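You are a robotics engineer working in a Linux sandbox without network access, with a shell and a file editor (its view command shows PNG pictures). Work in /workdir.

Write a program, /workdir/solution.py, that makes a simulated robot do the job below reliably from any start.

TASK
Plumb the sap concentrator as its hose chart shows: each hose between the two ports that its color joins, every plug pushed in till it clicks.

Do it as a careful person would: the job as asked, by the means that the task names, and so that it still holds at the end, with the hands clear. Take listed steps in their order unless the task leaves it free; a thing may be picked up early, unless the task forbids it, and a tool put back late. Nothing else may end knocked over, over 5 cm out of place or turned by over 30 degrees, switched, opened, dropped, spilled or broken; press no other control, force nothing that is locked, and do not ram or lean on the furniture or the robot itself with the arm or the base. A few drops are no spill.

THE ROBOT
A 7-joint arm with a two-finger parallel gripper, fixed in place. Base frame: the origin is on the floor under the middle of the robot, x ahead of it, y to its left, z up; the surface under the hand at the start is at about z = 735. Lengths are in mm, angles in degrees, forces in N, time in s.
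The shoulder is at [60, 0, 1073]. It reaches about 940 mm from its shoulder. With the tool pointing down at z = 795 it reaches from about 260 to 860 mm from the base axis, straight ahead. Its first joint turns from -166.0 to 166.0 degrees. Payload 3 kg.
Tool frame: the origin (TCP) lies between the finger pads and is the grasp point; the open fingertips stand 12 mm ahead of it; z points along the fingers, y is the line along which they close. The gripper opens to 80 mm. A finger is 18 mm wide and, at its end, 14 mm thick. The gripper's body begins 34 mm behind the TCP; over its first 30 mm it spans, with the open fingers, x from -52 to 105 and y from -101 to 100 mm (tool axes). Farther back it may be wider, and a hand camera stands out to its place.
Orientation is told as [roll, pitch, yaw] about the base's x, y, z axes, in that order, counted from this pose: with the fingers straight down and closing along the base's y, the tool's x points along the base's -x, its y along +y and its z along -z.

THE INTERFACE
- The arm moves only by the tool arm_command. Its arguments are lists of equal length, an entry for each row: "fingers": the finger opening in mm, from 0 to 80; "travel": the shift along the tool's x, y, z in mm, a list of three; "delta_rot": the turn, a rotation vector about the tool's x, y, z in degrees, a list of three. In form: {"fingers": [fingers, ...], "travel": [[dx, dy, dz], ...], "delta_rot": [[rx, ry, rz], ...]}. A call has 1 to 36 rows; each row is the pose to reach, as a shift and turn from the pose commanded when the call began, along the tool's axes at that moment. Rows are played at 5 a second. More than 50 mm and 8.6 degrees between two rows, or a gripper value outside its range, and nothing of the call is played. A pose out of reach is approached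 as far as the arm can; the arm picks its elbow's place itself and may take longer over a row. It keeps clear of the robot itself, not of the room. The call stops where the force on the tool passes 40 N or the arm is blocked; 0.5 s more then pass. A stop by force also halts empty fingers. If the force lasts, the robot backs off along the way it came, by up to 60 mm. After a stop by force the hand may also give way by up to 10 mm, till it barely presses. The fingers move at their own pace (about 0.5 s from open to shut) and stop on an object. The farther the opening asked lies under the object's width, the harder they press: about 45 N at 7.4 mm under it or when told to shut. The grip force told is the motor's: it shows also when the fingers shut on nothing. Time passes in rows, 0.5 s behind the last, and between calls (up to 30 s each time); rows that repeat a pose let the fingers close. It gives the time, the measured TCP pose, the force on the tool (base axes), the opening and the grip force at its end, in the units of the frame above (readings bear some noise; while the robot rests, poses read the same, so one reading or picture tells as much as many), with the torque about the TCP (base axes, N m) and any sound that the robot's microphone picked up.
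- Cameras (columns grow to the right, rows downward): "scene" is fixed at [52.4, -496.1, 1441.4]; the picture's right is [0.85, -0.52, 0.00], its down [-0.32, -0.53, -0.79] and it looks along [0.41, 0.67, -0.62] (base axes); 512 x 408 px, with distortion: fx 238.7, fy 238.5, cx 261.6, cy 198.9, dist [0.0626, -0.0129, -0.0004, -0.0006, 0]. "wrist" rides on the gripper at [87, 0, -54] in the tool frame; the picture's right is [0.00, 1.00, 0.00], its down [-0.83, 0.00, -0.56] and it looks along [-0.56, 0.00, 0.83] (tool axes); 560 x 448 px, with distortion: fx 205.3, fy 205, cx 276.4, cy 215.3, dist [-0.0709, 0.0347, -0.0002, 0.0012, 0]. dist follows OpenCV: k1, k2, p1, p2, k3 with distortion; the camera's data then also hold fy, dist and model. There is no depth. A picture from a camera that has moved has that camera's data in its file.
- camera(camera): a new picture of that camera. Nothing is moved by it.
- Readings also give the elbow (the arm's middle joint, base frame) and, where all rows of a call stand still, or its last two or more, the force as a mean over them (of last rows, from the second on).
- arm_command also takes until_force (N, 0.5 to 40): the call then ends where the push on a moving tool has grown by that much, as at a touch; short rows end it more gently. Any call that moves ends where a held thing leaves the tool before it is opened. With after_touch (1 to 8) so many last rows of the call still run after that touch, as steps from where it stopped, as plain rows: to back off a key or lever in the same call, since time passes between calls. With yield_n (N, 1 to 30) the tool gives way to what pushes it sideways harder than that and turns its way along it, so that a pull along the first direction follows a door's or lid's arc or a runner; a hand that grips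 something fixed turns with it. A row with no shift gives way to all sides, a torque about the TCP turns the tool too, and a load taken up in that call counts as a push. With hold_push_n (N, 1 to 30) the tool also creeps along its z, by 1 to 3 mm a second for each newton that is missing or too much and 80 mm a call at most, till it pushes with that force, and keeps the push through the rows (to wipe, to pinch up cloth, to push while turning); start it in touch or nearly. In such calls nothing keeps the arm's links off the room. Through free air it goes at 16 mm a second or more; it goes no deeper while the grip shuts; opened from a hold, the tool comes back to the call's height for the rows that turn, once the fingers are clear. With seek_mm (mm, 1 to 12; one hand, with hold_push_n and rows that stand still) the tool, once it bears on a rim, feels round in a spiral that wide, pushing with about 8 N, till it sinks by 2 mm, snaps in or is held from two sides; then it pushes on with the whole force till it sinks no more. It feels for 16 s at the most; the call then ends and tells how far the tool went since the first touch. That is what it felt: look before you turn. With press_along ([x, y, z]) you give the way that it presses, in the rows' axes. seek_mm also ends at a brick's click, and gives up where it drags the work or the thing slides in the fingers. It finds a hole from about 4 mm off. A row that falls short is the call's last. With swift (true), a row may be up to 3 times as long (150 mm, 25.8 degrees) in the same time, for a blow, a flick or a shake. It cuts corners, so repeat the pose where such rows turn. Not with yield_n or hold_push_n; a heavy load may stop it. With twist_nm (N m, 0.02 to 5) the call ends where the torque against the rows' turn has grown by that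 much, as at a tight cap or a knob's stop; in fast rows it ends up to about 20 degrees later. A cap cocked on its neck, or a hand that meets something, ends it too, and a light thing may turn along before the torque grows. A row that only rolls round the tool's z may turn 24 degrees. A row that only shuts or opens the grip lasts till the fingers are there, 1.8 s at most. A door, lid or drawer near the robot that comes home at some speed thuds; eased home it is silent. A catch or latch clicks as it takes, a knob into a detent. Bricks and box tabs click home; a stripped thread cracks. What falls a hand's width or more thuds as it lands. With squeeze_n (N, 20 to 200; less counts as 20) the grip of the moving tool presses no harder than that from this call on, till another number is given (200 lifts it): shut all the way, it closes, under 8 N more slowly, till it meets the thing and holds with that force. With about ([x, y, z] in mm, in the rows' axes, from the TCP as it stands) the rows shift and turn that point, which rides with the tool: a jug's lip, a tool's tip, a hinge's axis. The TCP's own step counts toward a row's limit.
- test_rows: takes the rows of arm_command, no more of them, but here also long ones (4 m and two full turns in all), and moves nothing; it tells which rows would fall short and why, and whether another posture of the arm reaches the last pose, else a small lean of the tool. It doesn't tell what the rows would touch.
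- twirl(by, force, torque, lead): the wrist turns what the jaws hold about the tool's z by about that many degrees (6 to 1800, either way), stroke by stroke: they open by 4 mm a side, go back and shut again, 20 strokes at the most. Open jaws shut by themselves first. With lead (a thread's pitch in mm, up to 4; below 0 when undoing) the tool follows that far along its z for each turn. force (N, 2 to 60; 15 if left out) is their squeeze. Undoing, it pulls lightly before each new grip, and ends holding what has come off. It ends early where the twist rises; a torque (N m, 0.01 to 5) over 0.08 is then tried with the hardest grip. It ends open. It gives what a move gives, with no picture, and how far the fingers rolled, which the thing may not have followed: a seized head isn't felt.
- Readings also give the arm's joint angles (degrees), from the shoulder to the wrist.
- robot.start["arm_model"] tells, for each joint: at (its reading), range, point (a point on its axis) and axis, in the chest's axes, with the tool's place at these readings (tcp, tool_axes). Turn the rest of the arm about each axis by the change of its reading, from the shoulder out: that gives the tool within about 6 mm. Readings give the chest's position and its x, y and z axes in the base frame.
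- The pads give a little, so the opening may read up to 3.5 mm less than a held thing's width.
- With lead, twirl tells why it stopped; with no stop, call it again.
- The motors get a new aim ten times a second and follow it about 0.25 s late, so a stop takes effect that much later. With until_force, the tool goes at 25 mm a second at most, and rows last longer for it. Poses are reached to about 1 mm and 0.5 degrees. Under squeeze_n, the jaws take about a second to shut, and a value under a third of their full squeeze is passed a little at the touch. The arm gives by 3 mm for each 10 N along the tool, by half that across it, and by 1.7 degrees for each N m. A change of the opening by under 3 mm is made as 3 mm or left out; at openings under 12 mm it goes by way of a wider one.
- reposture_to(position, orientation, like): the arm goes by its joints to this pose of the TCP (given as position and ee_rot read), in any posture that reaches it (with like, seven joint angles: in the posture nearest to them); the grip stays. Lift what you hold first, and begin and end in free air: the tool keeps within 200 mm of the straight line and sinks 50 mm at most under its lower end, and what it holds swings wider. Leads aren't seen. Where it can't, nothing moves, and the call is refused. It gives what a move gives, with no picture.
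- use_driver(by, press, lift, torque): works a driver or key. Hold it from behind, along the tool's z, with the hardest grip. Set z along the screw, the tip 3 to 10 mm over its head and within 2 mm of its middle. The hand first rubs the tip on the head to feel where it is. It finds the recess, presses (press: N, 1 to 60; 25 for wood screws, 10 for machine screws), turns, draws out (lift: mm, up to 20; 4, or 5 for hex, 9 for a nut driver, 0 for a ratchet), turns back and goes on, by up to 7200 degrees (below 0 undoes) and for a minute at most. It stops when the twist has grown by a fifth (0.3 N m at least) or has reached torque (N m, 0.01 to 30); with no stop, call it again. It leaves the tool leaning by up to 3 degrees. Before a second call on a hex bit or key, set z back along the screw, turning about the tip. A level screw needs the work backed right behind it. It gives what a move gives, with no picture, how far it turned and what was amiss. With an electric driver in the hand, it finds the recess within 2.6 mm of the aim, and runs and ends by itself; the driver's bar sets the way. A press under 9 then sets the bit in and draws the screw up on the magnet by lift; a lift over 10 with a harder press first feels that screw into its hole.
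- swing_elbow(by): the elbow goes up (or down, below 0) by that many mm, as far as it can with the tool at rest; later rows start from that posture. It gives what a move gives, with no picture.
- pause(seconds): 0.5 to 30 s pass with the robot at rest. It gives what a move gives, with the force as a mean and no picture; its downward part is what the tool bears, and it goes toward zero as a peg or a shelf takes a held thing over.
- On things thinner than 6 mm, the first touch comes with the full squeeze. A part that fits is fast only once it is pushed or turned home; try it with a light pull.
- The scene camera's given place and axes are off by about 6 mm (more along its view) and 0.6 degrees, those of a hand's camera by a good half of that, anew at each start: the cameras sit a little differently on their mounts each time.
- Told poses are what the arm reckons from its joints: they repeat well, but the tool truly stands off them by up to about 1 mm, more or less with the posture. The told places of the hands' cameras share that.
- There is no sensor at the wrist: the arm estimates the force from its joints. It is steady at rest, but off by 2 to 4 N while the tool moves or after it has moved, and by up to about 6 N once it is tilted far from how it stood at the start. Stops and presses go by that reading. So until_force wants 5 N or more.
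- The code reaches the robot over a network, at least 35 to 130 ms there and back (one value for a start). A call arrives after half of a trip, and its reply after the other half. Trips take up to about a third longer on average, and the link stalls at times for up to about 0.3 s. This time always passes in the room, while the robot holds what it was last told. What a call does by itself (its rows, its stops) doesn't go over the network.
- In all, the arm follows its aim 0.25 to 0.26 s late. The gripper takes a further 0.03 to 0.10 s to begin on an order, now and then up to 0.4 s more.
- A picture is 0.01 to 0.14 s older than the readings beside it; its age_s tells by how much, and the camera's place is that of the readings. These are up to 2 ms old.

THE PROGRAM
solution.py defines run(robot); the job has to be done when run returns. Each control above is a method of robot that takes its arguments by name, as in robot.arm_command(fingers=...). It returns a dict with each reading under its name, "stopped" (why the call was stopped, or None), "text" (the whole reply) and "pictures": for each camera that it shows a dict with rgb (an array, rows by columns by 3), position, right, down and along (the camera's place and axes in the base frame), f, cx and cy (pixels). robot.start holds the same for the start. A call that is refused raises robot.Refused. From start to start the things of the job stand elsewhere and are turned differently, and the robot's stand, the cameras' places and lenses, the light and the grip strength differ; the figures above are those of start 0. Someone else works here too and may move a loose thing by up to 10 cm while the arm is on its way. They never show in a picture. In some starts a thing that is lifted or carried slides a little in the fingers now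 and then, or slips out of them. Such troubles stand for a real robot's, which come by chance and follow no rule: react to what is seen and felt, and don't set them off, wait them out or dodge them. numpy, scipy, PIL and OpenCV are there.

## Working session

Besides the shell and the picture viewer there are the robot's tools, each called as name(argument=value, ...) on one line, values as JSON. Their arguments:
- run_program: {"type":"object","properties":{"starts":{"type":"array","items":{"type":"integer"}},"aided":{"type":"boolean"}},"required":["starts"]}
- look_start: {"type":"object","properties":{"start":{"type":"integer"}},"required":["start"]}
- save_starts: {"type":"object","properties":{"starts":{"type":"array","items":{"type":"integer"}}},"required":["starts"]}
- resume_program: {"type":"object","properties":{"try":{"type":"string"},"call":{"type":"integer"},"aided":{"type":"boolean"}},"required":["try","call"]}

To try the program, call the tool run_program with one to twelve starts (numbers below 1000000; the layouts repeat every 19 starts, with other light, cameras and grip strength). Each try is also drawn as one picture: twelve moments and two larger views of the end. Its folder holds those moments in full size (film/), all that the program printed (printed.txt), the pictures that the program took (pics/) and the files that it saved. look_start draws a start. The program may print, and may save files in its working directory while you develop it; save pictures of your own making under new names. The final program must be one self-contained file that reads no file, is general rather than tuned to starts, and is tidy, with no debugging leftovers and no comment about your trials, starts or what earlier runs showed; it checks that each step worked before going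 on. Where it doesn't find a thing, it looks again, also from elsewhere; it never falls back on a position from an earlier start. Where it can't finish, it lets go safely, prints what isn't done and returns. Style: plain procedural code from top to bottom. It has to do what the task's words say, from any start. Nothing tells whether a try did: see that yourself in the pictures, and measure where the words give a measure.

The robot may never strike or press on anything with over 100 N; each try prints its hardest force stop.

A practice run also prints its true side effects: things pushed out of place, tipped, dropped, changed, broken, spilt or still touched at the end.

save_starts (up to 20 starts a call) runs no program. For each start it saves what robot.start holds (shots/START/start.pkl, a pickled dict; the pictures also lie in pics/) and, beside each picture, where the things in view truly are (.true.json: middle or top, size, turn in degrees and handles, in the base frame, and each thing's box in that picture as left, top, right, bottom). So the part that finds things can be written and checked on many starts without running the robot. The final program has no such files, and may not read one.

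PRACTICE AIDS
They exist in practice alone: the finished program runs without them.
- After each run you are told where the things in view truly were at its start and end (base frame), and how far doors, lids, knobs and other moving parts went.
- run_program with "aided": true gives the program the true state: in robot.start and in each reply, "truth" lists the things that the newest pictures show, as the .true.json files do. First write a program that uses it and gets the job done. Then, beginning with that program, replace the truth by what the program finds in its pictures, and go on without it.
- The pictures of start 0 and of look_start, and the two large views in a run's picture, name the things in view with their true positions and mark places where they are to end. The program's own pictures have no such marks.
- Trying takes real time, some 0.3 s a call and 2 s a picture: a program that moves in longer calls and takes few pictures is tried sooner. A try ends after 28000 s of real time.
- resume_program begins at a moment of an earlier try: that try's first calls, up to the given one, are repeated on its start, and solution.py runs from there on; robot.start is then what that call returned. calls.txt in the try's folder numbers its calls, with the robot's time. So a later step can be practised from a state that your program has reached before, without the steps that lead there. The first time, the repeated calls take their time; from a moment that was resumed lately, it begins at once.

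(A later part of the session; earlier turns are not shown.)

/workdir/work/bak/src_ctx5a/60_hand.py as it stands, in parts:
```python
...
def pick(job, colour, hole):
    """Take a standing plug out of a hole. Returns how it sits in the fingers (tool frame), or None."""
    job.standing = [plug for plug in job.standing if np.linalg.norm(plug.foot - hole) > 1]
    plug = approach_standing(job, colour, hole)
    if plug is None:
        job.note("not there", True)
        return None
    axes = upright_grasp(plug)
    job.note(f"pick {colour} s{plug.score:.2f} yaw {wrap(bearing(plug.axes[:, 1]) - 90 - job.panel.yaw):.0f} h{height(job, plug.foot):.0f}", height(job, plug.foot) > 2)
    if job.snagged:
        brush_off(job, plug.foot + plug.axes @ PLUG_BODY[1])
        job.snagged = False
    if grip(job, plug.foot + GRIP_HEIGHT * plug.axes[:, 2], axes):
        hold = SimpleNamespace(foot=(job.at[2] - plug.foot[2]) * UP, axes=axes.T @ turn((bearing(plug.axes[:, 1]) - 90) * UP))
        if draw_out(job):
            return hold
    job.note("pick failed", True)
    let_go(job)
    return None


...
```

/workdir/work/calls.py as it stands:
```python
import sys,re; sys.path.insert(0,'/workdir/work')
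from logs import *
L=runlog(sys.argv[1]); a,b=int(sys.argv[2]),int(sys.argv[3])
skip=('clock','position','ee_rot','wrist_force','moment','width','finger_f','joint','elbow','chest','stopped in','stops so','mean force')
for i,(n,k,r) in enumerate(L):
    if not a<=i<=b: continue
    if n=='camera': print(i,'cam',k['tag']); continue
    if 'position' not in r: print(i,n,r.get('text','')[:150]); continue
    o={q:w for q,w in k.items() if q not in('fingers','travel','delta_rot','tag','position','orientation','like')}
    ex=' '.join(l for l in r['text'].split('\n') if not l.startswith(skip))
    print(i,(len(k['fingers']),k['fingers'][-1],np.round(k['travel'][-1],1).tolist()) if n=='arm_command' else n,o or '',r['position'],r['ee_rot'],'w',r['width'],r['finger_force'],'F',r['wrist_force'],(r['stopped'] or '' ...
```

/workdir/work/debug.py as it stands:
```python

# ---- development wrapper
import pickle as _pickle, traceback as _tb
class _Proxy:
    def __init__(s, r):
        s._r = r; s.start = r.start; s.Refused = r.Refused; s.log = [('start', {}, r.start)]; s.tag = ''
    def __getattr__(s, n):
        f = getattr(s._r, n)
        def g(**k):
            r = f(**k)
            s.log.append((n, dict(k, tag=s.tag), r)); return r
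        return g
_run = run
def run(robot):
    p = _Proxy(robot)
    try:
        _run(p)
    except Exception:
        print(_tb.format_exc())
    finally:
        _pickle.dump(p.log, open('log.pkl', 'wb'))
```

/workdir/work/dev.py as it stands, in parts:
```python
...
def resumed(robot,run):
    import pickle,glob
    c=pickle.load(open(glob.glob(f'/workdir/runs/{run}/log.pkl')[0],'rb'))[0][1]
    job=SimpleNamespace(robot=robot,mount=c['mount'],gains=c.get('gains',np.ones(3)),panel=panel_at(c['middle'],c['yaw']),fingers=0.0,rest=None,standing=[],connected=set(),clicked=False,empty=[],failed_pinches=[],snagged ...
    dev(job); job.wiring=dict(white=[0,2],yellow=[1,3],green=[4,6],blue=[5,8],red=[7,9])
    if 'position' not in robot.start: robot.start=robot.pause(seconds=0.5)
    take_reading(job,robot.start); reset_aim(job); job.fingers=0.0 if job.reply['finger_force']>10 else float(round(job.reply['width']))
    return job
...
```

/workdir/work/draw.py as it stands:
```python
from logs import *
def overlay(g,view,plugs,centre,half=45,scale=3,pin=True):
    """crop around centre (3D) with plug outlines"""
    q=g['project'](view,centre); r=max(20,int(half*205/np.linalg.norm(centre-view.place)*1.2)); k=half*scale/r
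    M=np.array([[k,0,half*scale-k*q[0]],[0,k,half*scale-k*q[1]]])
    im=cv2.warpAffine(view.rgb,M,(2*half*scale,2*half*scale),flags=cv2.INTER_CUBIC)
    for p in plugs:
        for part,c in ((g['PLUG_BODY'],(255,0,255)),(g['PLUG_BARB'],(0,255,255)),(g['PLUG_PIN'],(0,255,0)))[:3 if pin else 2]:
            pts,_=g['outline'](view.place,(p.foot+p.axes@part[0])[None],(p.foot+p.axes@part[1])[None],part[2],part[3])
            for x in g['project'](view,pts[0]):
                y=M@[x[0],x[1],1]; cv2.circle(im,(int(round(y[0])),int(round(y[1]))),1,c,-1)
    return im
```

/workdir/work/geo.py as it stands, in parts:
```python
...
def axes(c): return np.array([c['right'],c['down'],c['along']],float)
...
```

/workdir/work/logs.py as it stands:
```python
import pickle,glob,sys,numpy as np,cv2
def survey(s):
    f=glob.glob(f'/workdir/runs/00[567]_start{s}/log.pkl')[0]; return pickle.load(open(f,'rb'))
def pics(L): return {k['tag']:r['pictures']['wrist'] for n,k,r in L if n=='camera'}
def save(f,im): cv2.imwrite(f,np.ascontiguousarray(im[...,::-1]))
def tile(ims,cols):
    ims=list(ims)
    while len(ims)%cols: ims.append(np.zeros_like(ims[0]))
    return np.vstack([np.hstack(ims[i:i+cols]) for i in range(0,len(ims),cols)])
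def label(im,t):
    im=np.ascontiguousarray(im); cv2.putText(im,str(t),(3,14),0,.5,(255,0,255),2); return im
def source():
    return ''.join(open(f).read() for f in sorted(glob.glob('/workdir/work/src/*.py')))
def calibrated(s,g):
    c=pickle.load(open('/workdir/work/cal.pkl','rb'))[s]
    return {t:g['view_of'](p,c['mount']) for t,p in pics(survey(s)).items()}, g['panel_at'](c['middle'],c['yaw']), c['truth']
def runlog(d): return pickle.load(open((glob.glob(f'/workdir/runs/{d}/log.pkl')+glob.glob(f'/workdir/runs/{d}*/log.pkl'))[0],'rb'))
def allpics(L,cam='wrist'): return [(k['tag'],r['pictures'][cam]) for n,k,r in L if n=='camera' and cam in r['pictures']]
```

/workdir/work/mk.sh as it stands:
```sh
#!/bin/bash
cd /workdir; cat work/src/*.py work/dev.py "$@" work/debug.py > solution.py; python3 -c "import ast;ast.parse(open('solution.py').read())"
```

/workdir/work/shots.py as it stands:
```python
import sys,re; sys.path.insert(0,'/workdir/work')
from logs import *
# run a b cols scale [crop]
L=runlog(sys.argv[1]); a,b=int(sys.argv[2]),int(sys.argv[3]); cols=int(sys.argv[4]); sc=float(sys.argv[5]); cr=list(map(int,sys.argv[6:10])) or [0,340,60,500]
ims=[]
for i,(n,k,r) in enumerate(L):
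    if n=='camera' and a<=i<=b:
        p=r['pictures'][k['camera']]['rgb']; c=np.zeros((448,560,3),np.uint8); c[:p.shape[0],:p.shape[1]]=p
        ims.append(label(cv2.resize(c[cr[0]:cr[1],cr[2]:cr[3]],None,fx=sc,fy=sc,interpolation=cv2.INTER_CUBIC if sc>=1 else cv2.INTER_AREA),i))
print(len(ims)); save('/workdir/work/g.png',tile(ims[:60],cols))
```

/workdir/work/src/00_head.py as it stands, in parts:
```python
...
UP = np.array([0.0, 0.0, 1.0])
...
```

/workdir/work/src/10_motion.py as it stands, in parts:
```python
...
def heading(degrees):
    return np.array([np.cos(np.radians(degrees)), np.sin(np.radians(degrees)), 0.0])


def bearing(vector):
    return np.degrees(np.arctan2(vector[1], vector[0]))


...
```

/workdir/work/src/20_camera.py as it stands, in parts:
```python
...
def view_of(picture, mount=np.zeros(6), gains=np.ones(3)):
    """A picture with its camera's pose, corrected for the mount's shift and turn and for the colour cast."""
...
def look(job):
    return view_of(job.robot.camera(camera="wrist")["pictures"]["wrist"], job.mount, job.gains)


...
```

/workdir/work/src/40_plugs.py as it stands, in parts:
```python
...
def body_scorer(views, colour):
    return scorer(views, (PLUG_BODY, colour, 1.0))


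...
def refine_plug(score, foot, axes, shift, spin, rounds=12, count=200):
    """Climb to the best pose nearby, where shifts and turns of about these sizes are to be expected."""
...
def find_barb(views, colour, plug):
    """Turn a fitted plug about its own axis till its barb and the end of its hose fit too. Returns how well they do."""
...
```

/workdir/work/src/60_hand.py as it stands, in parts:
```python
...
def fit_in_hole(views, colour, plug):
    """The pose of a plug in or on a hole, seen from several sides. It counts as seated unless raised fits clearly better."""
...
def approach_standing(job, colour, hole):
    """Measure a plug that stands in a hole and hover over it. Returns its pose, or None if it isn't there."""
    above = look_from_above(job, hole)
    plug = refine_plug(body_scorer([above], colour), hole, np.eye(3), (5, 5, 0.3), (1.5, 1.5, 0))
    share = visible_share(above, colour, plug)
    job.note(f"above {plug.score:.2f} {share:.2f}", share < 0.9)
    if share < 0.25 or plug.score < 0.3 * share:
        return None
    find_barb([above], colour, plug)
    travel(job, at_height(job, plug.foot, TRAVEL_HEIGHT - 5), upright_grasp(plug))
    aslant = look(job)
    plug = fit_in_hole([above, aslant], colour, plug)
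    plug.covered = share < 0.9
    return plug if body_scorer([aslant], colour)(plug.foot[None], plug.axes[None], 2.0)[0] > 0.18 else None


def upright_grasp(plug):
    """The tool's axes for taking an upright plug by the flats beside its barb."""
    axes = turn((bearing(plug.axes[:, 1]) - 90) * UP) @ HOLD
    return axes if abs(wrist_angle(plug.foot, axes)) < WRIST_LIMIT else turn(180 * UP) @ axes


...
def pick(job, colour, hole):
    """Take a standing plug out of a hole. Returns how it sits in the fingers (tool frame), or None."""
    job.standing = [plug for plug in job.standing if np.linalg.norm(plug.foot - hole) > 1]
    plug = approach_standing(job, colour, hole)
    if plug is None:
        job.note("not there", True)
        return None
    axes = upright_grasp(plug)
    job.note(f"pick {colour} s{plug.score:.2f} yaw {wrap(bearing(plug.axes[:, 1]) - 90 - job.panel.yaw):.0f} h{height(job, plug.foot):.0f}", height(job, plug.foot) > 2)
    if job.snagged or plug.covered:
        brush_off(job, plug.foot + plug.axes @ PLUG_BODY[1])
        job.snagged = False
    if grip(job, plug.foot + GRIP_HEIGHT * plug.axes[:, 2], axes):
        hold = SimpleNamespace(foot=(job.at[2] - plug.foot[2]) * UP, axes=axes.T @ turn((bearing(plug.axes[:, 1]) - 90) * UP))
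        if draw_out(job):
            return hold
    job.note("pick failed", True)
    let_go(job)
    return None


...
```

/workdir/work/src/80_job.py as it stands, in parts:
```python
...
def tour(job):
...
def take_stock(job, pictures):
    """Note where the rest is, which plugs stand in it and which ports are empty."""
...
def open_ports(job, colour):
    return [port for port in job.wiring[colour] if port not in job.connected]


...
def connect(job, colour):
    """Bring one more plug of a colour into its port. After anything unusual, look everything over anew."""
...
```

```bash
cd /workdir; sed -i 's/plug.score < 0.3 \* share/plug.score < 0.2 * share/; s/2.0)\[0\] > 0.18 else None/2.0)[0] > 0.3 else None/' work/src/60_hand.py; python3 work/calls.py 021_start44 50 57 | cut -c1-150; grep -n "^5[3-6]" runs/021_start44/calls.txt | cut -c1-100; cat > work/e11.py <<'E'

def run(robot):
    job = resumed(robot,'021_start44'); job.connected={0,2}
    take_stock(job, tour(job))
    for _ in range(4):
        if open_ports(job,'yellow'): connect(job,'yellow')
    take_stock(job, tour(job)); print(job.connected)
E
work/mk.sh work/e11.py
```

```text
50 (3, 0.0, [0.2, -0.3, 17.5]) {'until_force': 7} [360.4, 478.8, 805.8] [-0.2, 0.1, 87.1] w 16.6 38.2 F [1.7, -0.7, -0.1]  
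51 (2, 0.0, [0.0, 0.0, 0.0]) {'hold_push_n': 30, 'seek_mm': 4} [360.5, 481.2, 781.8] [0.0, 0.7, 87.0] w 16.6 38.4 F [-0.2, 1.9, 2.7] stopped in row 2:
52 (3, 31.0, [0.0, 0.0, 0.0])  [360.5, 481.2, 781.8] [0.0, 0.7, 87.0] w 30.6 0.1 F [0.9, 2.9, 0.4]  
53 (3, 31.0, [-0.0, -0.0, -35.0])  [360.9, 481.5, 816.0] [0.0, 0.7, 87.0] w 30.6 0.1 F [1.7, -1.2, 0.1]  
54 (3, 31.0, [0.5, -0.4, -29.2])  [361.6, 481.6, 845.7] [0.0, 0.7, 87.0] w 30.6 0.1 F [1.1, -1.1, 0.1]  
55 (7, 31.0, [-143.6, -74.9, -11.8])  [443.7, 622.2, 855.7] [0.1, 0.3, 44.9] w 30.6 0.0 F [1.0, -1.0, -1.4]  
56 cam port 2 True d21.0
57 (8, 80.0, [92.1, -187.4, -145.0])  [511.4, 423.8, 1000.5] [0.3, 25.2, 45.1] w 80.0 0.1 F [1.1, -0.2, 0.5]  
53:53 96.0 s arm_command
54:54 97.2 s arm_command
55:55 99.2 s arm_command
56:56 99.2 s camera
```

resume_program(try="021_start44", call=55, aided=true)

```text
start 44: the program ran to its end; ended at 209 s after 88 calls; force stops 0; side effects: none; picture: runs/026_start44/film.png
truly, at the start (base frame, mm): white hose middle [389.0, 685.0, 751.0]; white hose plug middle [300.0, 659.0, 766.0], turned -44.0 degrees; white hose plug middle [353.0, 609.0, 766.0], turned -44.0 degrees; yellow hose middle [482.0, 595.0, 751.0]; yellow hose plug middle [393.0, 571.0, 766.0], turned -44.0 degrees; yellow hose plug middle [445.0, 521.0, 766.0], turned -44.0 degrees; green hose middle [574.0, 506.0, 751.0]; green hose plug middle [486.0, 483.0, 766.0], turned -44.0 degrees; green hose plug middle [538.0, 433.0, 766.0], turned -44.0 degrees; blue hose middle [667.0, 417.0, 751.0]; blue hose plug middle [579.0, 395.0, 766.0], turned -44.0 degrees; blue hose plug middle [631.0, 345.0, 766.0], turned -44.0 degrees; red hose middle [759.0, 328.0, 751.0]; red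 hose plug middle [672.0, 306.0, 766.0], turned -43.0 degrees; red hose plug middle [724.0, 257.0, 766.0], turned -44.0 degrees; hose rest middle [509.0, 454.0, 748.0], turned -44.0 degrees
truly, at the end (base frame, mm): white hose middle [350.0, 597.0, 787.0]; white hose plug middle [279.0, 568.0, 766.0], turned -7.0 degrees; white hose plug middle [360.0, 486.0, 766.0], turned -3.0 degrees; yellow hose middle [482.0, 595.0, 751.0]; yellow hose plug middle [393.0, 571.0, 766.0], turned -43.0 degrees; yellow hose plug middle [445.0, 521.0, 766.0], turned -44.0 degrees; green hose middle [574.0, 506.0, 751.0]; green hose plug middle [486.0, 483.0, 766.0], turned -43.0 degrees; green hose plug middle [538.0, 433.0, 766.0], turned -44.0 degrees; blue hose middle [667.0, 417.0, 751.0]; blue hose plug middle [579.0, 394.0, 766.0], turned -43.0 degrees; blue hose plug middle [631.0, 345.0, 766.0], turned -44.0 degrees; red hose middle [759.0, 328.0, 751.0]; red hose plug middle [671.0, 306.0, 766.0], turned -43.0 degrees; red hose plug middle [724.0, 257.0, 766.0], turned -44.0 degrees; hose rest middle [509.0, 454.0, 748.0], turned -44.0 degrees
14 above 0.16 0.44 
16 not there 
30 above 0.18 0.46 
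32 not there 
46 above 0.19 0.43 
48 not there 
62 above 0.18 0.44 
64 not there 
{0, 2}
```

```bash
cd /workdir; cat > work/b8.py <<'E'
import sys; sys.path.insert(0,'/workdir/work')
from draw import *
exec(source()); g=globals()
L=runlog('026_start44'); c=L[0][1]; ims=[]
for i in (14,30,46):
    V=[view_of(L[j][2]['pictures']['wrist'],c['mount']) for j in (i,i+2)]; colour='yellow'
    hole=np.r_[np.array([393,571])-4.5*heading(47)[:2],c['middle'][2]]
    a=refine_plug(body_scorer(V[:1], colour), hole, np.eye(3), (5, 5, 0.3), (1.5, 1.5, 0)); find_barb(V[:1],colour,a)
    b=fit_in_hole(V,colour,a); s=lambda f:body_scorer(V[1:], colour)(f[None], b.axes[None], 2.0)[0]
    print((a.foot-hole).round(1),(b.foot-hole).round(1),s(b.foot),s(hole),bearing(a.axes[:,1])-c['yaw'])
    ims+=[overlay(g,v,[b],hole+15*UP,45,3,False) for v in V]
save('/workdir/work/g.png',tile(ims,6))
E
python3 work/b8.py
```

```text
[ 0.3  0.1 -0. ] [ 0.2  0.2 -0. ] 0.2066613561155562 0.2104346380663577 90.03024849929574
[ 0.2  0.8 -0. ] [ 2.3 -0.3 14.6] 0.15776995711309416 0.07179382486838512 87.02439128246556
[-0.6  0.4 -0. ] [-0.3  1.2 -0.1] 0.20993808763326627 0.17889697749638145 87.03577913464042
```

View /workdir/work/g.png

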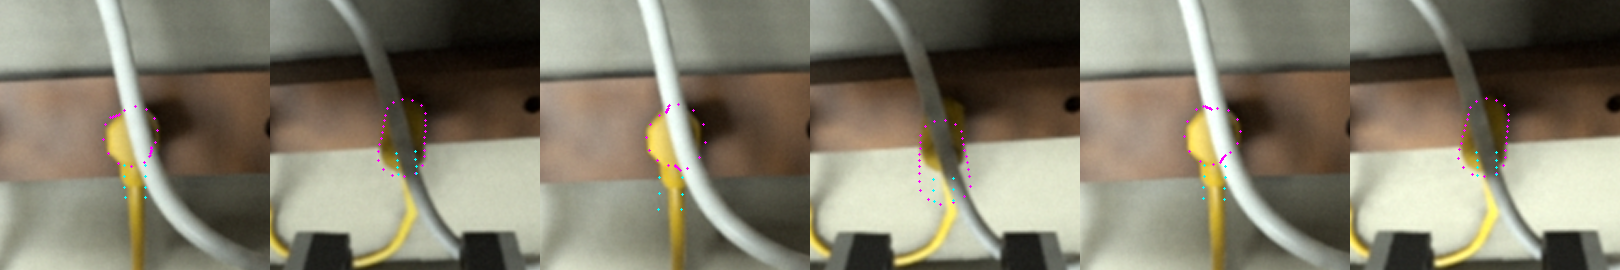

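```bash
cd /workdir; cat > work/ed.py <<'E'
def sub(f,a,b,n=1):
    f='/workdir/work/src/'+f; s=open(f).read(); assert s.count(a)>=1,(f,a); open(f,'w').write(s.replace(a,b) if n==0 else s.replace(a,b,n))
def cut(f,a,b,new):
    f='/workdir/work/src/'+f; s=open(f).read(); i=s.index(a); j=s.index(b,i) if b else len(s); open(f,'w').write(s[:i]+new+s[j:])
E
cd work; python3 - <<'E'
from ed import *
cut('60_hand.py','    aslant = look(job)\n','def upright_grasp','''    if share < 0.9:
        job.snagged = True
        return plug
    aslant = look(job)
    plug = fit_in_hole([above, aslant], colour, plug)
    return plug if body_scorer([aslant], colour)(plug.foot[None], plug.axes[None], 2.0)[0] > 0.15 else None


''')
sub('60_hand.py','if job.snagged or plug.covered:','if job.snagged:')
sub('60_hand.py','if share < 0.25 or plug.score < 0.2 * share:','if share < 0.2 or plug.score < 0.2 * share:')
E
cd ..; work/mk.sh work/e11.py
```

```text
(no output)
```

resume_program(try="021_start44", call=55, aided=true)

```text
start 44: the program ran to its end; ended at 201 s after 69 calls; force stops 0; side effects: none; picture: runs/027_start44/film.png
truly, at the start (base frame, mm): white hose middle [389.0, 685.0, 751.0]; white hose plug middle [300.0, 659.0, 766.0], turned -44.0 degrees; white hose plug middle [353.0, 609.0, 766.0], turned -44.0 degrees; yellow hose middle [482.0, 595.0, 751.0]; yellow hose plug middle [393.0, 571.0, 766.0], turned -44.0 degrees; yellow hose plug middle [445.0, 521.0, 766.0], turned -44.0 degrees; green hose middle [574.0, 506.0, 751.0]; green hose plug middle [486.0, 483.0, 766.0], turned -44.0 degrees; green hose plug middle [538.0, 433.0, 766.0], turned -44.0 degrees; blue hose middle [667.0, 417.0, 751.0]; blue hose plug middle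 [579.0, 395.0, 766.0], turned -44.0 degrees; blue hose plug middle [631.0, 345.0, 766.0], turned -44.0 degrees; red hose middle [759.0, 328.0, 751.0]; red hose plug middle [672.0, 306.0, 766.0], turned -43.0 degrees; red hose plug middle [724.0, 257.0, 766.0], turned -44.0 degrees; hose rest middle [509.0, 454.0, 748.0], turned -44.0 degrees
truly, at the end (base frame, mm): white hose middle [352.0, 601.0, 770.0]; white hose plug middle [279.0, 568.0, 766.0], turned -7.0 degrees; white hose plug middle [360.0, 486.0, 766.0], turned -3.0 degrees; yellow hose middle [398.0, 554.0, 772.0]; yellow hose plug middle [322.0, 524.0, 766.0], turned -6.0 degrees; yellow hose plug middle [404.0, 442.0, 766.0], turned -7.0 degrees; green hose middle [574.0, 506.0, 751.0]; green hose plug middle [486.0, 483.0, 766.0], turned -43.0 degrees; green hose plug middle [538.0, 433.0, 766.0], turned -44.0 degrees; blue hose middle [666.0, 417.0, 751.0]; blue hose plug middle [579.0, 394.0, 766.0], turned -43.0 degrees; blue hose plug middle [631.0, 345.0, 766.0], turned -44.0 degrees; red hose middle [759.0, 328.0, 751.0]; red hose plug middle [671.0, 306.0, 766.0], turned -43.0 degrees; red hose plug middle [724.0, 256.0, 766.0], turned -44.0 degrees; hose rest middle [509.0, 454.0, 748.0], turned -44.0 degrees
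14 above 0.18 0.45 
{0, 1, 2, 3}
```

```bash
cd /workdir; cp -r work/src work/bak/src_027; work/mk.sh; cat > work/res.py <<'E'
import sys,os,re; sys.path.insert(0,'/workdir/work')
from logs import *
# res.py RUNNUMBER : notes that matter
for d in sorted(glob.glob(f'/workdir/runs/{sys.argv[1]}_start*')):
    print(os.path.basename(d), os.listdir(d) if len(sys.argv)>2 else '')
E
python3 work/res.py 027 x
```

```text
027_start44 ['film', 'calls.txt', 'solution.py', 'notes.txt', 'printed.txt', 'pics', 'log.pkl', 'film.png']
```

run_program(starts=[33,37,39,42,44,49], aided=true)

```text
start 33: the program ran to its end; ended at 1013 s after 737 calls; force stops 1, the hardest at 43 N; side effects: none; picture: runs/028_start33/film.png
truly, at the start (base frame, mm): white hose middle [257.0, 545.0, 768.0]; white hose plug middle [224.0, 533.0, 744.0], turned 100.0 degrees; white hose plug middle [318.0, 477.0, 766.0], turned -20.0 degrees; yellow hose middle [443.0, 468.0, 751.0]; yellow hose plug middle [359.0, 435.0, 766.0], turned -45.0 degrees; yellow hose plug middle [410.0, 384.0, 766.0], turned -45.0 degrees; green hose middle [533.0, 378.0, 751.0]; green hose plug middle [450.0, 345.0, 766.0], turned -45.0 degrees; green hose plug middle [501.0, 294.0, 766.0], turned -45.0 degrees; blue hose middle [624.0, 287.0, 751.0]; blue hose plug middle [540.0, 254.0, 766.0], turned -45.0 degrees; blue hose plug middle [591.0, 203.0, 766.0], turned -45.0 degrees; red hose middle [714.0, 197.0, 751.0]; red hose plug middle [631.0, 164.0, 766.0], turned -45.0 degrees; red hose plug middle [682.0, 113.0, 766.0], turned -45.0 degrees; hose rest middle [472.0, 316.0, 748.0], turned -45.0 degrees
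truly, at the end (base frame, mm): white hose middle [213.0, 470.0, 773.0]; white hose plug middle [242.0, 453.0, 766.0], turned 175.0 degrees; white hose plug middle [298.0, 451.0, 769.0], turned -2.0 degrees; yellow hose middle [351.0, 456.0, 774.0]; yellow hose plug middle [287.0, 418.0, 766.0], turned -4.0 degrees; yellow hose plug middle [369.0, 336.0, 766.0], turned -6.0 degrees; green hose middle [479.0, 333.0, 770.0]; green hose plug middle [407.0, 298.0, 766.0], turned -7.0 degrees; green hose plug middle [489.0, 216.0, 766.0], turned -7.0 degrees; blue hose middle [544.0, 263.0, 772.0]; blue hose plug middle [451.0, 254.0, 766.0], turned -13.0 degrees; blue hose plug middle [571.0, 134.0, 766.0], turned -7.0 degrees; red hose middle [609.0, 206.0, 774.0]; red hose plug middle [527.0, 178.0, 766.0], turned -7.0 degrees; red hose plug middle [615.0, 91.0, 766.0], turned -30.0 degrees; hose rest middle [466.0, 320.0, 748.0], turned -45.0 degrees
130 held s0.66 [16.2  0.9 -0. ] p-3 true [12. -0.  6.] t16 
154 held s0.25 [12.8  1.7 -0. ] p3 true [-2.  0. 17.] t1 
156 missed t=256.0 uvh=[262.5  12.2  57.8] w=15.3 F=[1.8, -0.7, -0.3] stopped in row 2: the force on 
206 loose white s0.42 uvh [-333.   35.  -18.] tilt 92 top 65 barb -25 el -2 
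222 held s0.43 [ 9.1  0.7 -0. ] p-2 true [13. -1.  4.] t51 
230 port 2 False d15.1 t=415.6 uvh=[-151.3   27.    25.8] w=15.9 F=[1.8, -1.6, 2.7] stopped in row 6: the force o
250 pick white s0.58 yaw -51 h15 
255 pick failed 
277 loose white s0.50 uvh [-252.  -48.    6.] tilt 89 top 38 barb 127 el -49 
277 plan 186 pinch 66 slant 77 [4.  0.  5.5] 24.0 wall (-369, 50, 0) 
292 held s0.42 [ 0.   0.8 -0. ] p2 true [ 5. -7.  2.] t1 
552 pick failed 
Not done: these hoses aren't plugged in at both ends: white.

start 37: the program ran to its end; ended at 443 s after 270 calls; force stops 0; side effects: none; picture: runs/028_start37/film.png
truly, at the start (base frame, mm): white hose middle [629.0, -210.0, 751.0]; white hose plug middle [597.0, -127.0, 766.0], turned -135.0 degrees; white hose plug middle [546.0, -178.0, 766.0], turned -135.0 degrees; yellow hose middle [539.0, -301.0, 751.0]; yellow hose plug middle [506.0, -217.0, 766.0], turned -135.0 degrees; yellow hose plug middle [455.0, -268.0, 766.0], turned -135.0 degrees; green hose middle [448.0, -391.0, 751.0]; green hose plug middle [416.0, -308.0, 766.0], turned -135.0 degrees; green hose plug middle [365.0, -359.0, 766.0], turned -135.0 degrees; blue hose middle [358.0, -482.0, 751.0]; blue hose plug middle [325.0, -399.0, 766.0], turned -135.0 degrees; blue hose plug middle [274.0, -449.0, 766.0], turned -135.0 degrees; red hose middle [207.0, -607.0, 756.0]; red hose plug middle [235.0, -490.0, 766.0], turned -144.0 degrees; red hose plug middle [87.0, -640.0, 745.0], turned -126.0 degrees
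truly, at the end (base frame, mm): white hose middle [568.0, -170.0, 769.0]; white hose plug middle [533.0, -101.0, 766.0], turned -97.0 degrees; white hose plug middle [451.0, -183.0, 766.0], turned -85.0 degrees; yellow hose middle [524.0, -214.0, 772.0]; yellow hose plug middle [489.0, -145.0, 766.0], turned -97.0 degrees; yellow hose plug middle [407.0, -227.0, 766.0], turned -97.0 degrees; green hose middle [403.0, -339.0, 769.0]; green hose plug middle [369.0, -266.0, 766.0], turned -97.0 degrees; green hose plug middle [287.0, -348.0, 766.0], turned -97.0 degrees; blue hose middle [335.0, -399.0, 771.0]; blue hose plug middle [325.0, -310.0, 766.0], turned -97.0 degrees; blue hose plug middle [205.0, -430.0, 766.0], turned -97.0 degrees; red hose middle [270.0, -466.0, 774.0]; red hose plug middle [249.0, -386.0, 766.0], turned -97.0 degrees; red hose plug middle [162.0, -469.0, 766.0], turned -64.0 degrees; hose rest middle [387.0, -330.0, 748.0], turned -135.0 degrees
197 loose red s0.64 uvh [430.  69. -18.] tilt 86 top -115 barb 155 el 5 
197 plan 150 pinch 63 slant -74 [-4.    0.    6.75] 24.0 wall (369, 110, 180) 
All ten plugs have clicked into their ports.

start 39: the program ran to its end; ended at 766 s after 489 calls; force stops 1, the hardest at 41 N; side effects: none; picture: runs/028_start39/film.png
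truly, at the start (base frame, mm): white hose middle [238.0, 668.0, 785.0]; yellow hose middle [407.0, 574.0, 751.0]; yellow hose plug middle [324.0, 542.0, 766.0], turned -45.0 degrees; yellow hose plug middle [375.0, 491.0, 766.0], turned -45.0 degrees; green hose middle [498.0, 484.0, 751.0]; green hose plug middle [414.0, 451.0, 766.0], turned -45.0 degrees; green hose plug middle [465.0, 400.0, 766.0], turned -45.0 degrees; blue hose middle [588.0, 393.0, 751.0]; blue hose plug middle [505.0, 361.0, 766.0], turned -45.0 degrees; blue hose plug middle [556.0, 310.0, 766.0], turned -45.0 degrees; red hose middle [679.0, 303.0, 751.0]; red hose plug middle [595.0, 270.0, 766.0], turned -45.0 degrees; red hose plug middle [646.0, 219.0, 766.0], turned -45.0 degrees
truly, at the end (base frame, mm): white hose middle [254.0, 586.0, 802.0]; white hose plug middle [290.0, 486.0, 766.0], turned -9.0 degrees; white hose plug middle [208.0, 568.0, 766.0], turned -10.0 degrees; yellow hose middle [269.0, 554.0, 775.0]; yellow hose plug middle [250.0, 524.0, 766.0], turned 17.0 degrees; yellow hose plug middle [333.0, 443.0, 766.0], turned -4.0 degrees; green hose middle [445.0, 438.0, 770.0]; green hose plug middle [372.0, 404.0, 766.0], turned -8.0 degrees; green hose plug middle [454.0, 322.0, 766.0], turned -7.0 degrees; blue hose middle [506.0, 370.0, 772.0]; blue hose plug middle [416.0, 360.0, 766.0], turned -7.0 degrees; blue hose plug middle [536.0, 240.0, 766.0], turned -7.0 degrees; red hose middle [575.0, 311.0, 774.0]; red hose plug middle [492.0, 284.0, 766.0], turned -7.0 degrees; red hose plug middle [580.0, 197.0, 766.0], turned -31.0 degrees; hose rest middle [445.0, 431.0, 748.0], turned -48.0 degrees
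202 loose white s0.69 uvh [-422.   81.  -17.] tilt 89 top 60 barb -30 el 11 
202 plan 174 pinch 77 slant 78 [4.   0.   6.75] 24.0 wall (-369, 80, 0) 
207 pinch failed 
227 pick white s0.42 yaw 116 h15 
231 pick failed 
266 loose white s0.68 uvh [-417.   76.  -18.] tilt 88 top 62 barb -29 el 12 
266 plan 224 pinch 88 slant 85 [4. 0. 8.] 24.0 wall (-369, 80, 0) 
280 upright 0.34 [0.29 0.33 0.31 0.36 0.35 0.31] 
282 held s0.39 [ 3.3  0.  -0. ] p2 true [-2. -0.  4.] t15 
291 port 0 False d37.0 t=481.3 uvh=[-272.1   32.1   15.2] w=15.7 F=[-1.4, -3.1, 6.8] stopped in row 8: the force 
325 loose white s0.28 uvh [-292.   -3.   28.] tilt 18 top 46 barb 30 el -18 
325 plan 22 pinch 12 slant 6 [0. 0. 0.] 21.0 wall None 
329 pinch failed 
352 pick failed 
390 pick failed 
411 loose white s0.45 uvh [-172.  -75.   -2.] tilt 18 top -149 barb 109 el 4 
411 plan 22 pinch 20 slant -3 [0. 0. 0.] 21.0 wall None 
All ten plugs have clicked into their ports.

start 42: the program ran to its end; ended at 1398 s after 900 calls; force stops 2, the hardest at 44 N; side effects: none; picture: runs/028_start42/film.png
truly, at the start (base frame, mm): white hose middle [353.0, 623.0, 751.0]; white hose plug middle [244.0, 630.0, 745.0], turned -160.0 degrees; white hose plug middle [320.0, 545.0, 766.0], turned -50.0 degrees; yellow hose middle [443.0, 539.0, 751.0]; yellow hose plug middle [359.0, 506.0, 766.0], turned -45.0 degrees; yellow hose plug middle [410.0, 455.0, 766.0], turned -45.0 degrees; green hose middle [533.0, 448.0, 751.0]; green hose plug middle [450.0, 415.0, 766.0], turned -45.0 degrees; green hose plug middle [501.0, 365.0, 766.0], turned -45.0 degrees; blue hose middle [624.0, 358.0, 751.0]; blue hose plug middle [540.0, 325.0, 766.0], turned -45.0 degrees; blue hose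 plug middle [591.0, 274.0, 766.0], turned -45.0 degrees; red hose middle [714.0, 267.0, 751.0]; red hose plug middle [631.0, 234.0, 766.0], turned -45.0 degrees; red hose plug middle [682.0, 184.0, 766.0], turned -45.0 degrees; hose rest middle [472.0, 387.0, 748.0], turned -45.0 degrees
truly, at the end (base frame, mm): white hose middle [310.0, 516.0, 778.0]; white hose plug middle [358.0, 455.0, 759.0], turned 44.0 degrees; white hose plug middle [326.0, 451.0, 766.0], turned -14.0 degrees; yellow hose middle [356.0, 524.0, 771.0]; yellow hose plug middle [286.0, 489.0, 766.0], turned -1.0 degrees; yellow hose plug middle [369.0, 407.0, 766.0], turned -7.0 degrees; green hose middle [480.0, 403.0, 769.0]; green hose plug middle [407.0, 369.0, 766.0], turned -8.0 degrees; green hose plug middle [489.0, 287.0, 766.0], turned -7.0 degrees; blue hose middle [540.0, 335.0, 771.0]; blue hose plug middle [451.0, 325.0, 766.0], turned -6.0 degrees; blue hose plug middle [571.0, 205.0, 766.0], turned -7.0 degrees; red hose middle [610.0, 276.0, 774.0]; red hose plug middle [527.0, 249.0, 766.0], turned -7.0 degrees; red hose plug middle [616.0, 162.0, 766.0], turned -31.0 degrees; hose rest middle [471.0, 389.0, 748.0], turned -45.0 degrees
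202 loose white s0.64 uvh [-334.   73.  -15.] tilt 74 top 100 barb -2 el 34 
241 above 0.95 0.74 
254 pick failed 
277 loose white s0.53 uvh [-255.  -36.   11.] tilt 74 top 117 barb 23 el 16 
277 plan 183 pinch 64 slant 73 [4.  0.  5.5] 24.0 wall (-369, -10, 0) 
290 upright 0.36 [0.33 0.33 0.34 0.39 0.35 0.3 ] 
292 held s0.35 [ 3.2 -0.5 -0. ] p1 true [-2. -0.  4.] t9 
298 missed 
300 held s0.40 [-1.3 -0.7 -0. ] p1 true [-6. -0.  1.] t20 
310 port 0 False d24.2 t=546.2 uvh=[-252.6    9.5   25.4] w=15.2 F=[1.2, 5.2, 4.7] stopped in row 5: the force on
344 loose white s0.53 uvh [-284.  -12.    9.] tilt 71 top 165 barb 72 el 7 
344 plan 123 pinch 50 slant 46 [4.  0.  5.5] 24.0 wall (-120, -68, 90) 
356 upright 0.44 [0.75 0.37 0.78 0.41 0.71 0.17] 
375 above 0.95 0.71 
383 pick failed 
404 loose white None 
410 loose white s0.29 uvh [-155.   31.   -3.] tilt 121 top 179 barb 140 el 53 
418 pick failed t=708.1 uvh=[-145.9   -0.2   33.2] w=30.8 F=[-0.1, 0.7, 4.8] stopped in row 3: the force o
436 above 0.34 0.55 
447 pick failed 
465 above 0.34 0.56 
478 pick failed 
508 above 0.34 0.52 
521 pick failed 
541 above 0.35 0.54 
552 pick failed 
570 above 0.35 0.52 
579 pick failed 
613 loose white s0.41 uvh [-234.   43.    3.] tilt 84 top -88 barb -2 el -35 
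613 plan 183 pinch 71 slant -83 [-4.   0.   5.5] 24.0 wall (-210, -68, 90) 
618 pinch failed t=991.8 uvh=[-236.5   16.7   32.4] w=30.8 F=[0.4, -0.5, 5.8] stopped in row 3: the force o
652 loose white s0.38 uvh [-232.   43.    3.] tilt 81 top -86 barb -2 el -34 
652 plan 189 pinch 68 slant 81 [4. 0. 8.] 24.0 wall (-270, -68, 90) 
658 pinch failed t=1044.3 uvh=[-236.7   15.3   29.1] w=30.8 F=[-1.6, 0.3, 5.8] stopped in row 3: the force 
678 above 0.34 0.50 
688 pick failed 
717 above 0.34 0.50 
728 pick failed 
746 above 0.33 0.53 
756 pick failed 
775 above 0.34 0.53 
787 pick failed 
806 above 0.33 0.54 
814 pick failed 
832 above 0.33 0.51 
842 pick failed 
860 above 0.34 0.51 
871 pick failed 
Not done: these hoses aren't plugged in at both ends: white.

start 44: the program ran to its end; ended at 400 s after 245 calls; force stops 0; side effects: none; picture: runs/028_start44/film.png
truly, at the start (base frame, mm): white hose middle [389.0, 685.0, 751.0]; white hose plug middle [300.0, 659.0, 766.0], turned -44.0 degrees; white hose plug middle [353.0, 609.0, 766.0], turned -44.0 degrees; yellow hose middle [482.0, 595.0, 751.0]; yellow hose plug middle [393.0, 571.0, 766.0], turned -44.0 degrees; yellow hose plug middle [445.0, 521.0, 766.0], turned -44.0 degrees; green hose middle [574.0, 506.0, 751.0]; green hose plug middle [486.0, 483.0, 766.0], turned -44.0 degrees; green hose plug middle [538.0, 433.0, 766.0], turned -44.0 degrees; blue hose middle [667.0, 417.0, 751.0]; blue hose plug middle [579.0, 395.0, 766.0], turned -44.0 degrees; blue hose plug middle [631.0, 345.0, 766.0], turned -44.0 degrees; red hose middle [759.0, 328.0, 751.0]; red hose plug middle [672.0, 306.0, 766.0], turned -43.0 degrees; red hose plug middle [724.0, 257.0, 766.0],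 turned -44.0 degrees; hose rest middle [509.0, 454.0, 748.0], turned -44.0 degrees
truly, at the end (base frame, mm): white hose middle [349.0, 600.0, 770.0]; white hose plug middle [279.0, 568.0, 766.0], turned -7.0 degrees; white hose plug middle [359.0, 486.0, 766.0], turned 12.0 degrees; yellow hose middle [397.0, 555.0, 773.0]; yellow hose plug middle [322.0, 524.0, 766.0], turned -7.0 degrees; yellow hose plug middle [404.0, 442.0, 766.0], turned -7.0 degrees; green hose middle [519.0, 434.0, 771.0]; green hose plug middle [443.0, 404.0, 766.0], turned -7.0 degrees; green hose plug middle [525.0, 322.0, 766.0], turned -7.0 degrees; blue hose middle [581.0, 365.0, 771.0]; blue hose plug middle [486.0, 360.0, 766.0], turned -8.0 degrees; blue hose plug middle [607.0, 240.0, 766.0], turned -7.0 degrees; red hose middle [643.0, 308.0, 773.0]; red hose plug middle [563.0, 284.0, 766.0], turned -7.0 degrees; red hose plug middle [650.0, 197.0, 766.0], turned -20.0 degrees; hose rest middle [507.0, 456.0, 748.0], turned -43.0 degrees
All ten plugs have clicked into their ports.

start 49: the program ran to its end; ended at 404 s after 237 calls; force stops 0; side effects: none; picture: runs/028_start49/film.png
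truly, at the start (base frame, mm): white hose middle [359.0, 610.0, 758.0]; white hose plug middle [309.0, 579.0, 766.0], turned -52.0 degrees; white hose plug middle [354.0, 523.0, 766.0], turned -52.0 degrees; yellow hose middle [465.0, 495.0, 750.0]; yellow hose plug middle [389.0, 479.0, 766.0], turned -51.0 degrees; yellow hose plug middle [434.0, 423.0, 766.0], turned -52.0 degrees; green hose middle [550.0, 399.0, 750.0]; green hose plug middle [469.0, 379.0, 766.0], turned -51.0 degrees; green hose plug middle [513.0, 323.0, 766.0], turned -52.0 degrees; blue hose middle [633.0, 301.0, 751.0]; blue hose plug middle [548.0, 279.0, 766.0], turned -51.0 degrees; blue hose plug middle [593.0, 222.0, 766.0], turned -51.0 degrees; red hose middle [715.0, 202.0, 751.0]; red hose plug middle [628.0, 179.0, 766.0], turned -51.0 degrees; red hose plug middle [673.0, 122.0, 766.0], turned -51.0 degrees; hose rest middle [487.0, 348.0, 748.0], turned -51.0 degrees
truly, at the end (base frame, mm): white hose middle [270.0, 488.0, 754.0]; white hose plug middle [243.0, 462.0, 766.0], turned -8.0 degrees; white hose plug middle [325.0, 380.0, 766.0], turned -3.0 degrees; yellow hose middle [347.0, 448.0, 764.0]; yellow hose plug middle [287.0, 418.0, 766.0], turned -7.0 degrees; yellow hose plug middle [369.0, 336.0, 766.0], turned -7.0 degrees; green hose middle [471.0, 332.0, 770.0]; green hose plug middle [407.0, 298.0, 766.0], turned -8.0 degrees; green hose plug middle [489.0, 216.0, 766.0], turned -7.0 degrees; blue hose middle [541.0, 263.0, 772.0]; blue hose plug middle [451.0, 254.0, 766.0], turned -8.0 degrees; blue hose plug middle [571.0, 134.0, 766.0], turned -7.0 degrees; red hose middle [604.0, 208.0, 775.0]; red hose plug middle [528.0, 178.0, 766.0], turned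 -7.0 degrees; red hose plug middle [615.0, 91.0, 766.0], turned -19.0 degrees; hose rest middle [484.0, 348.0, 748.0], turned -52.0 degrees
All ten plugs have clicked into their ports.
```

```bash
cd /workdir; sed -n '/^1[6-9][0-9] stock/,$p' runs/028_start42/notes.txt | cut -c1-120 | head -30;  python3 work/shots.py 028_start42 198 300 6 0.64 0 380 60 500
```

```text
25
```

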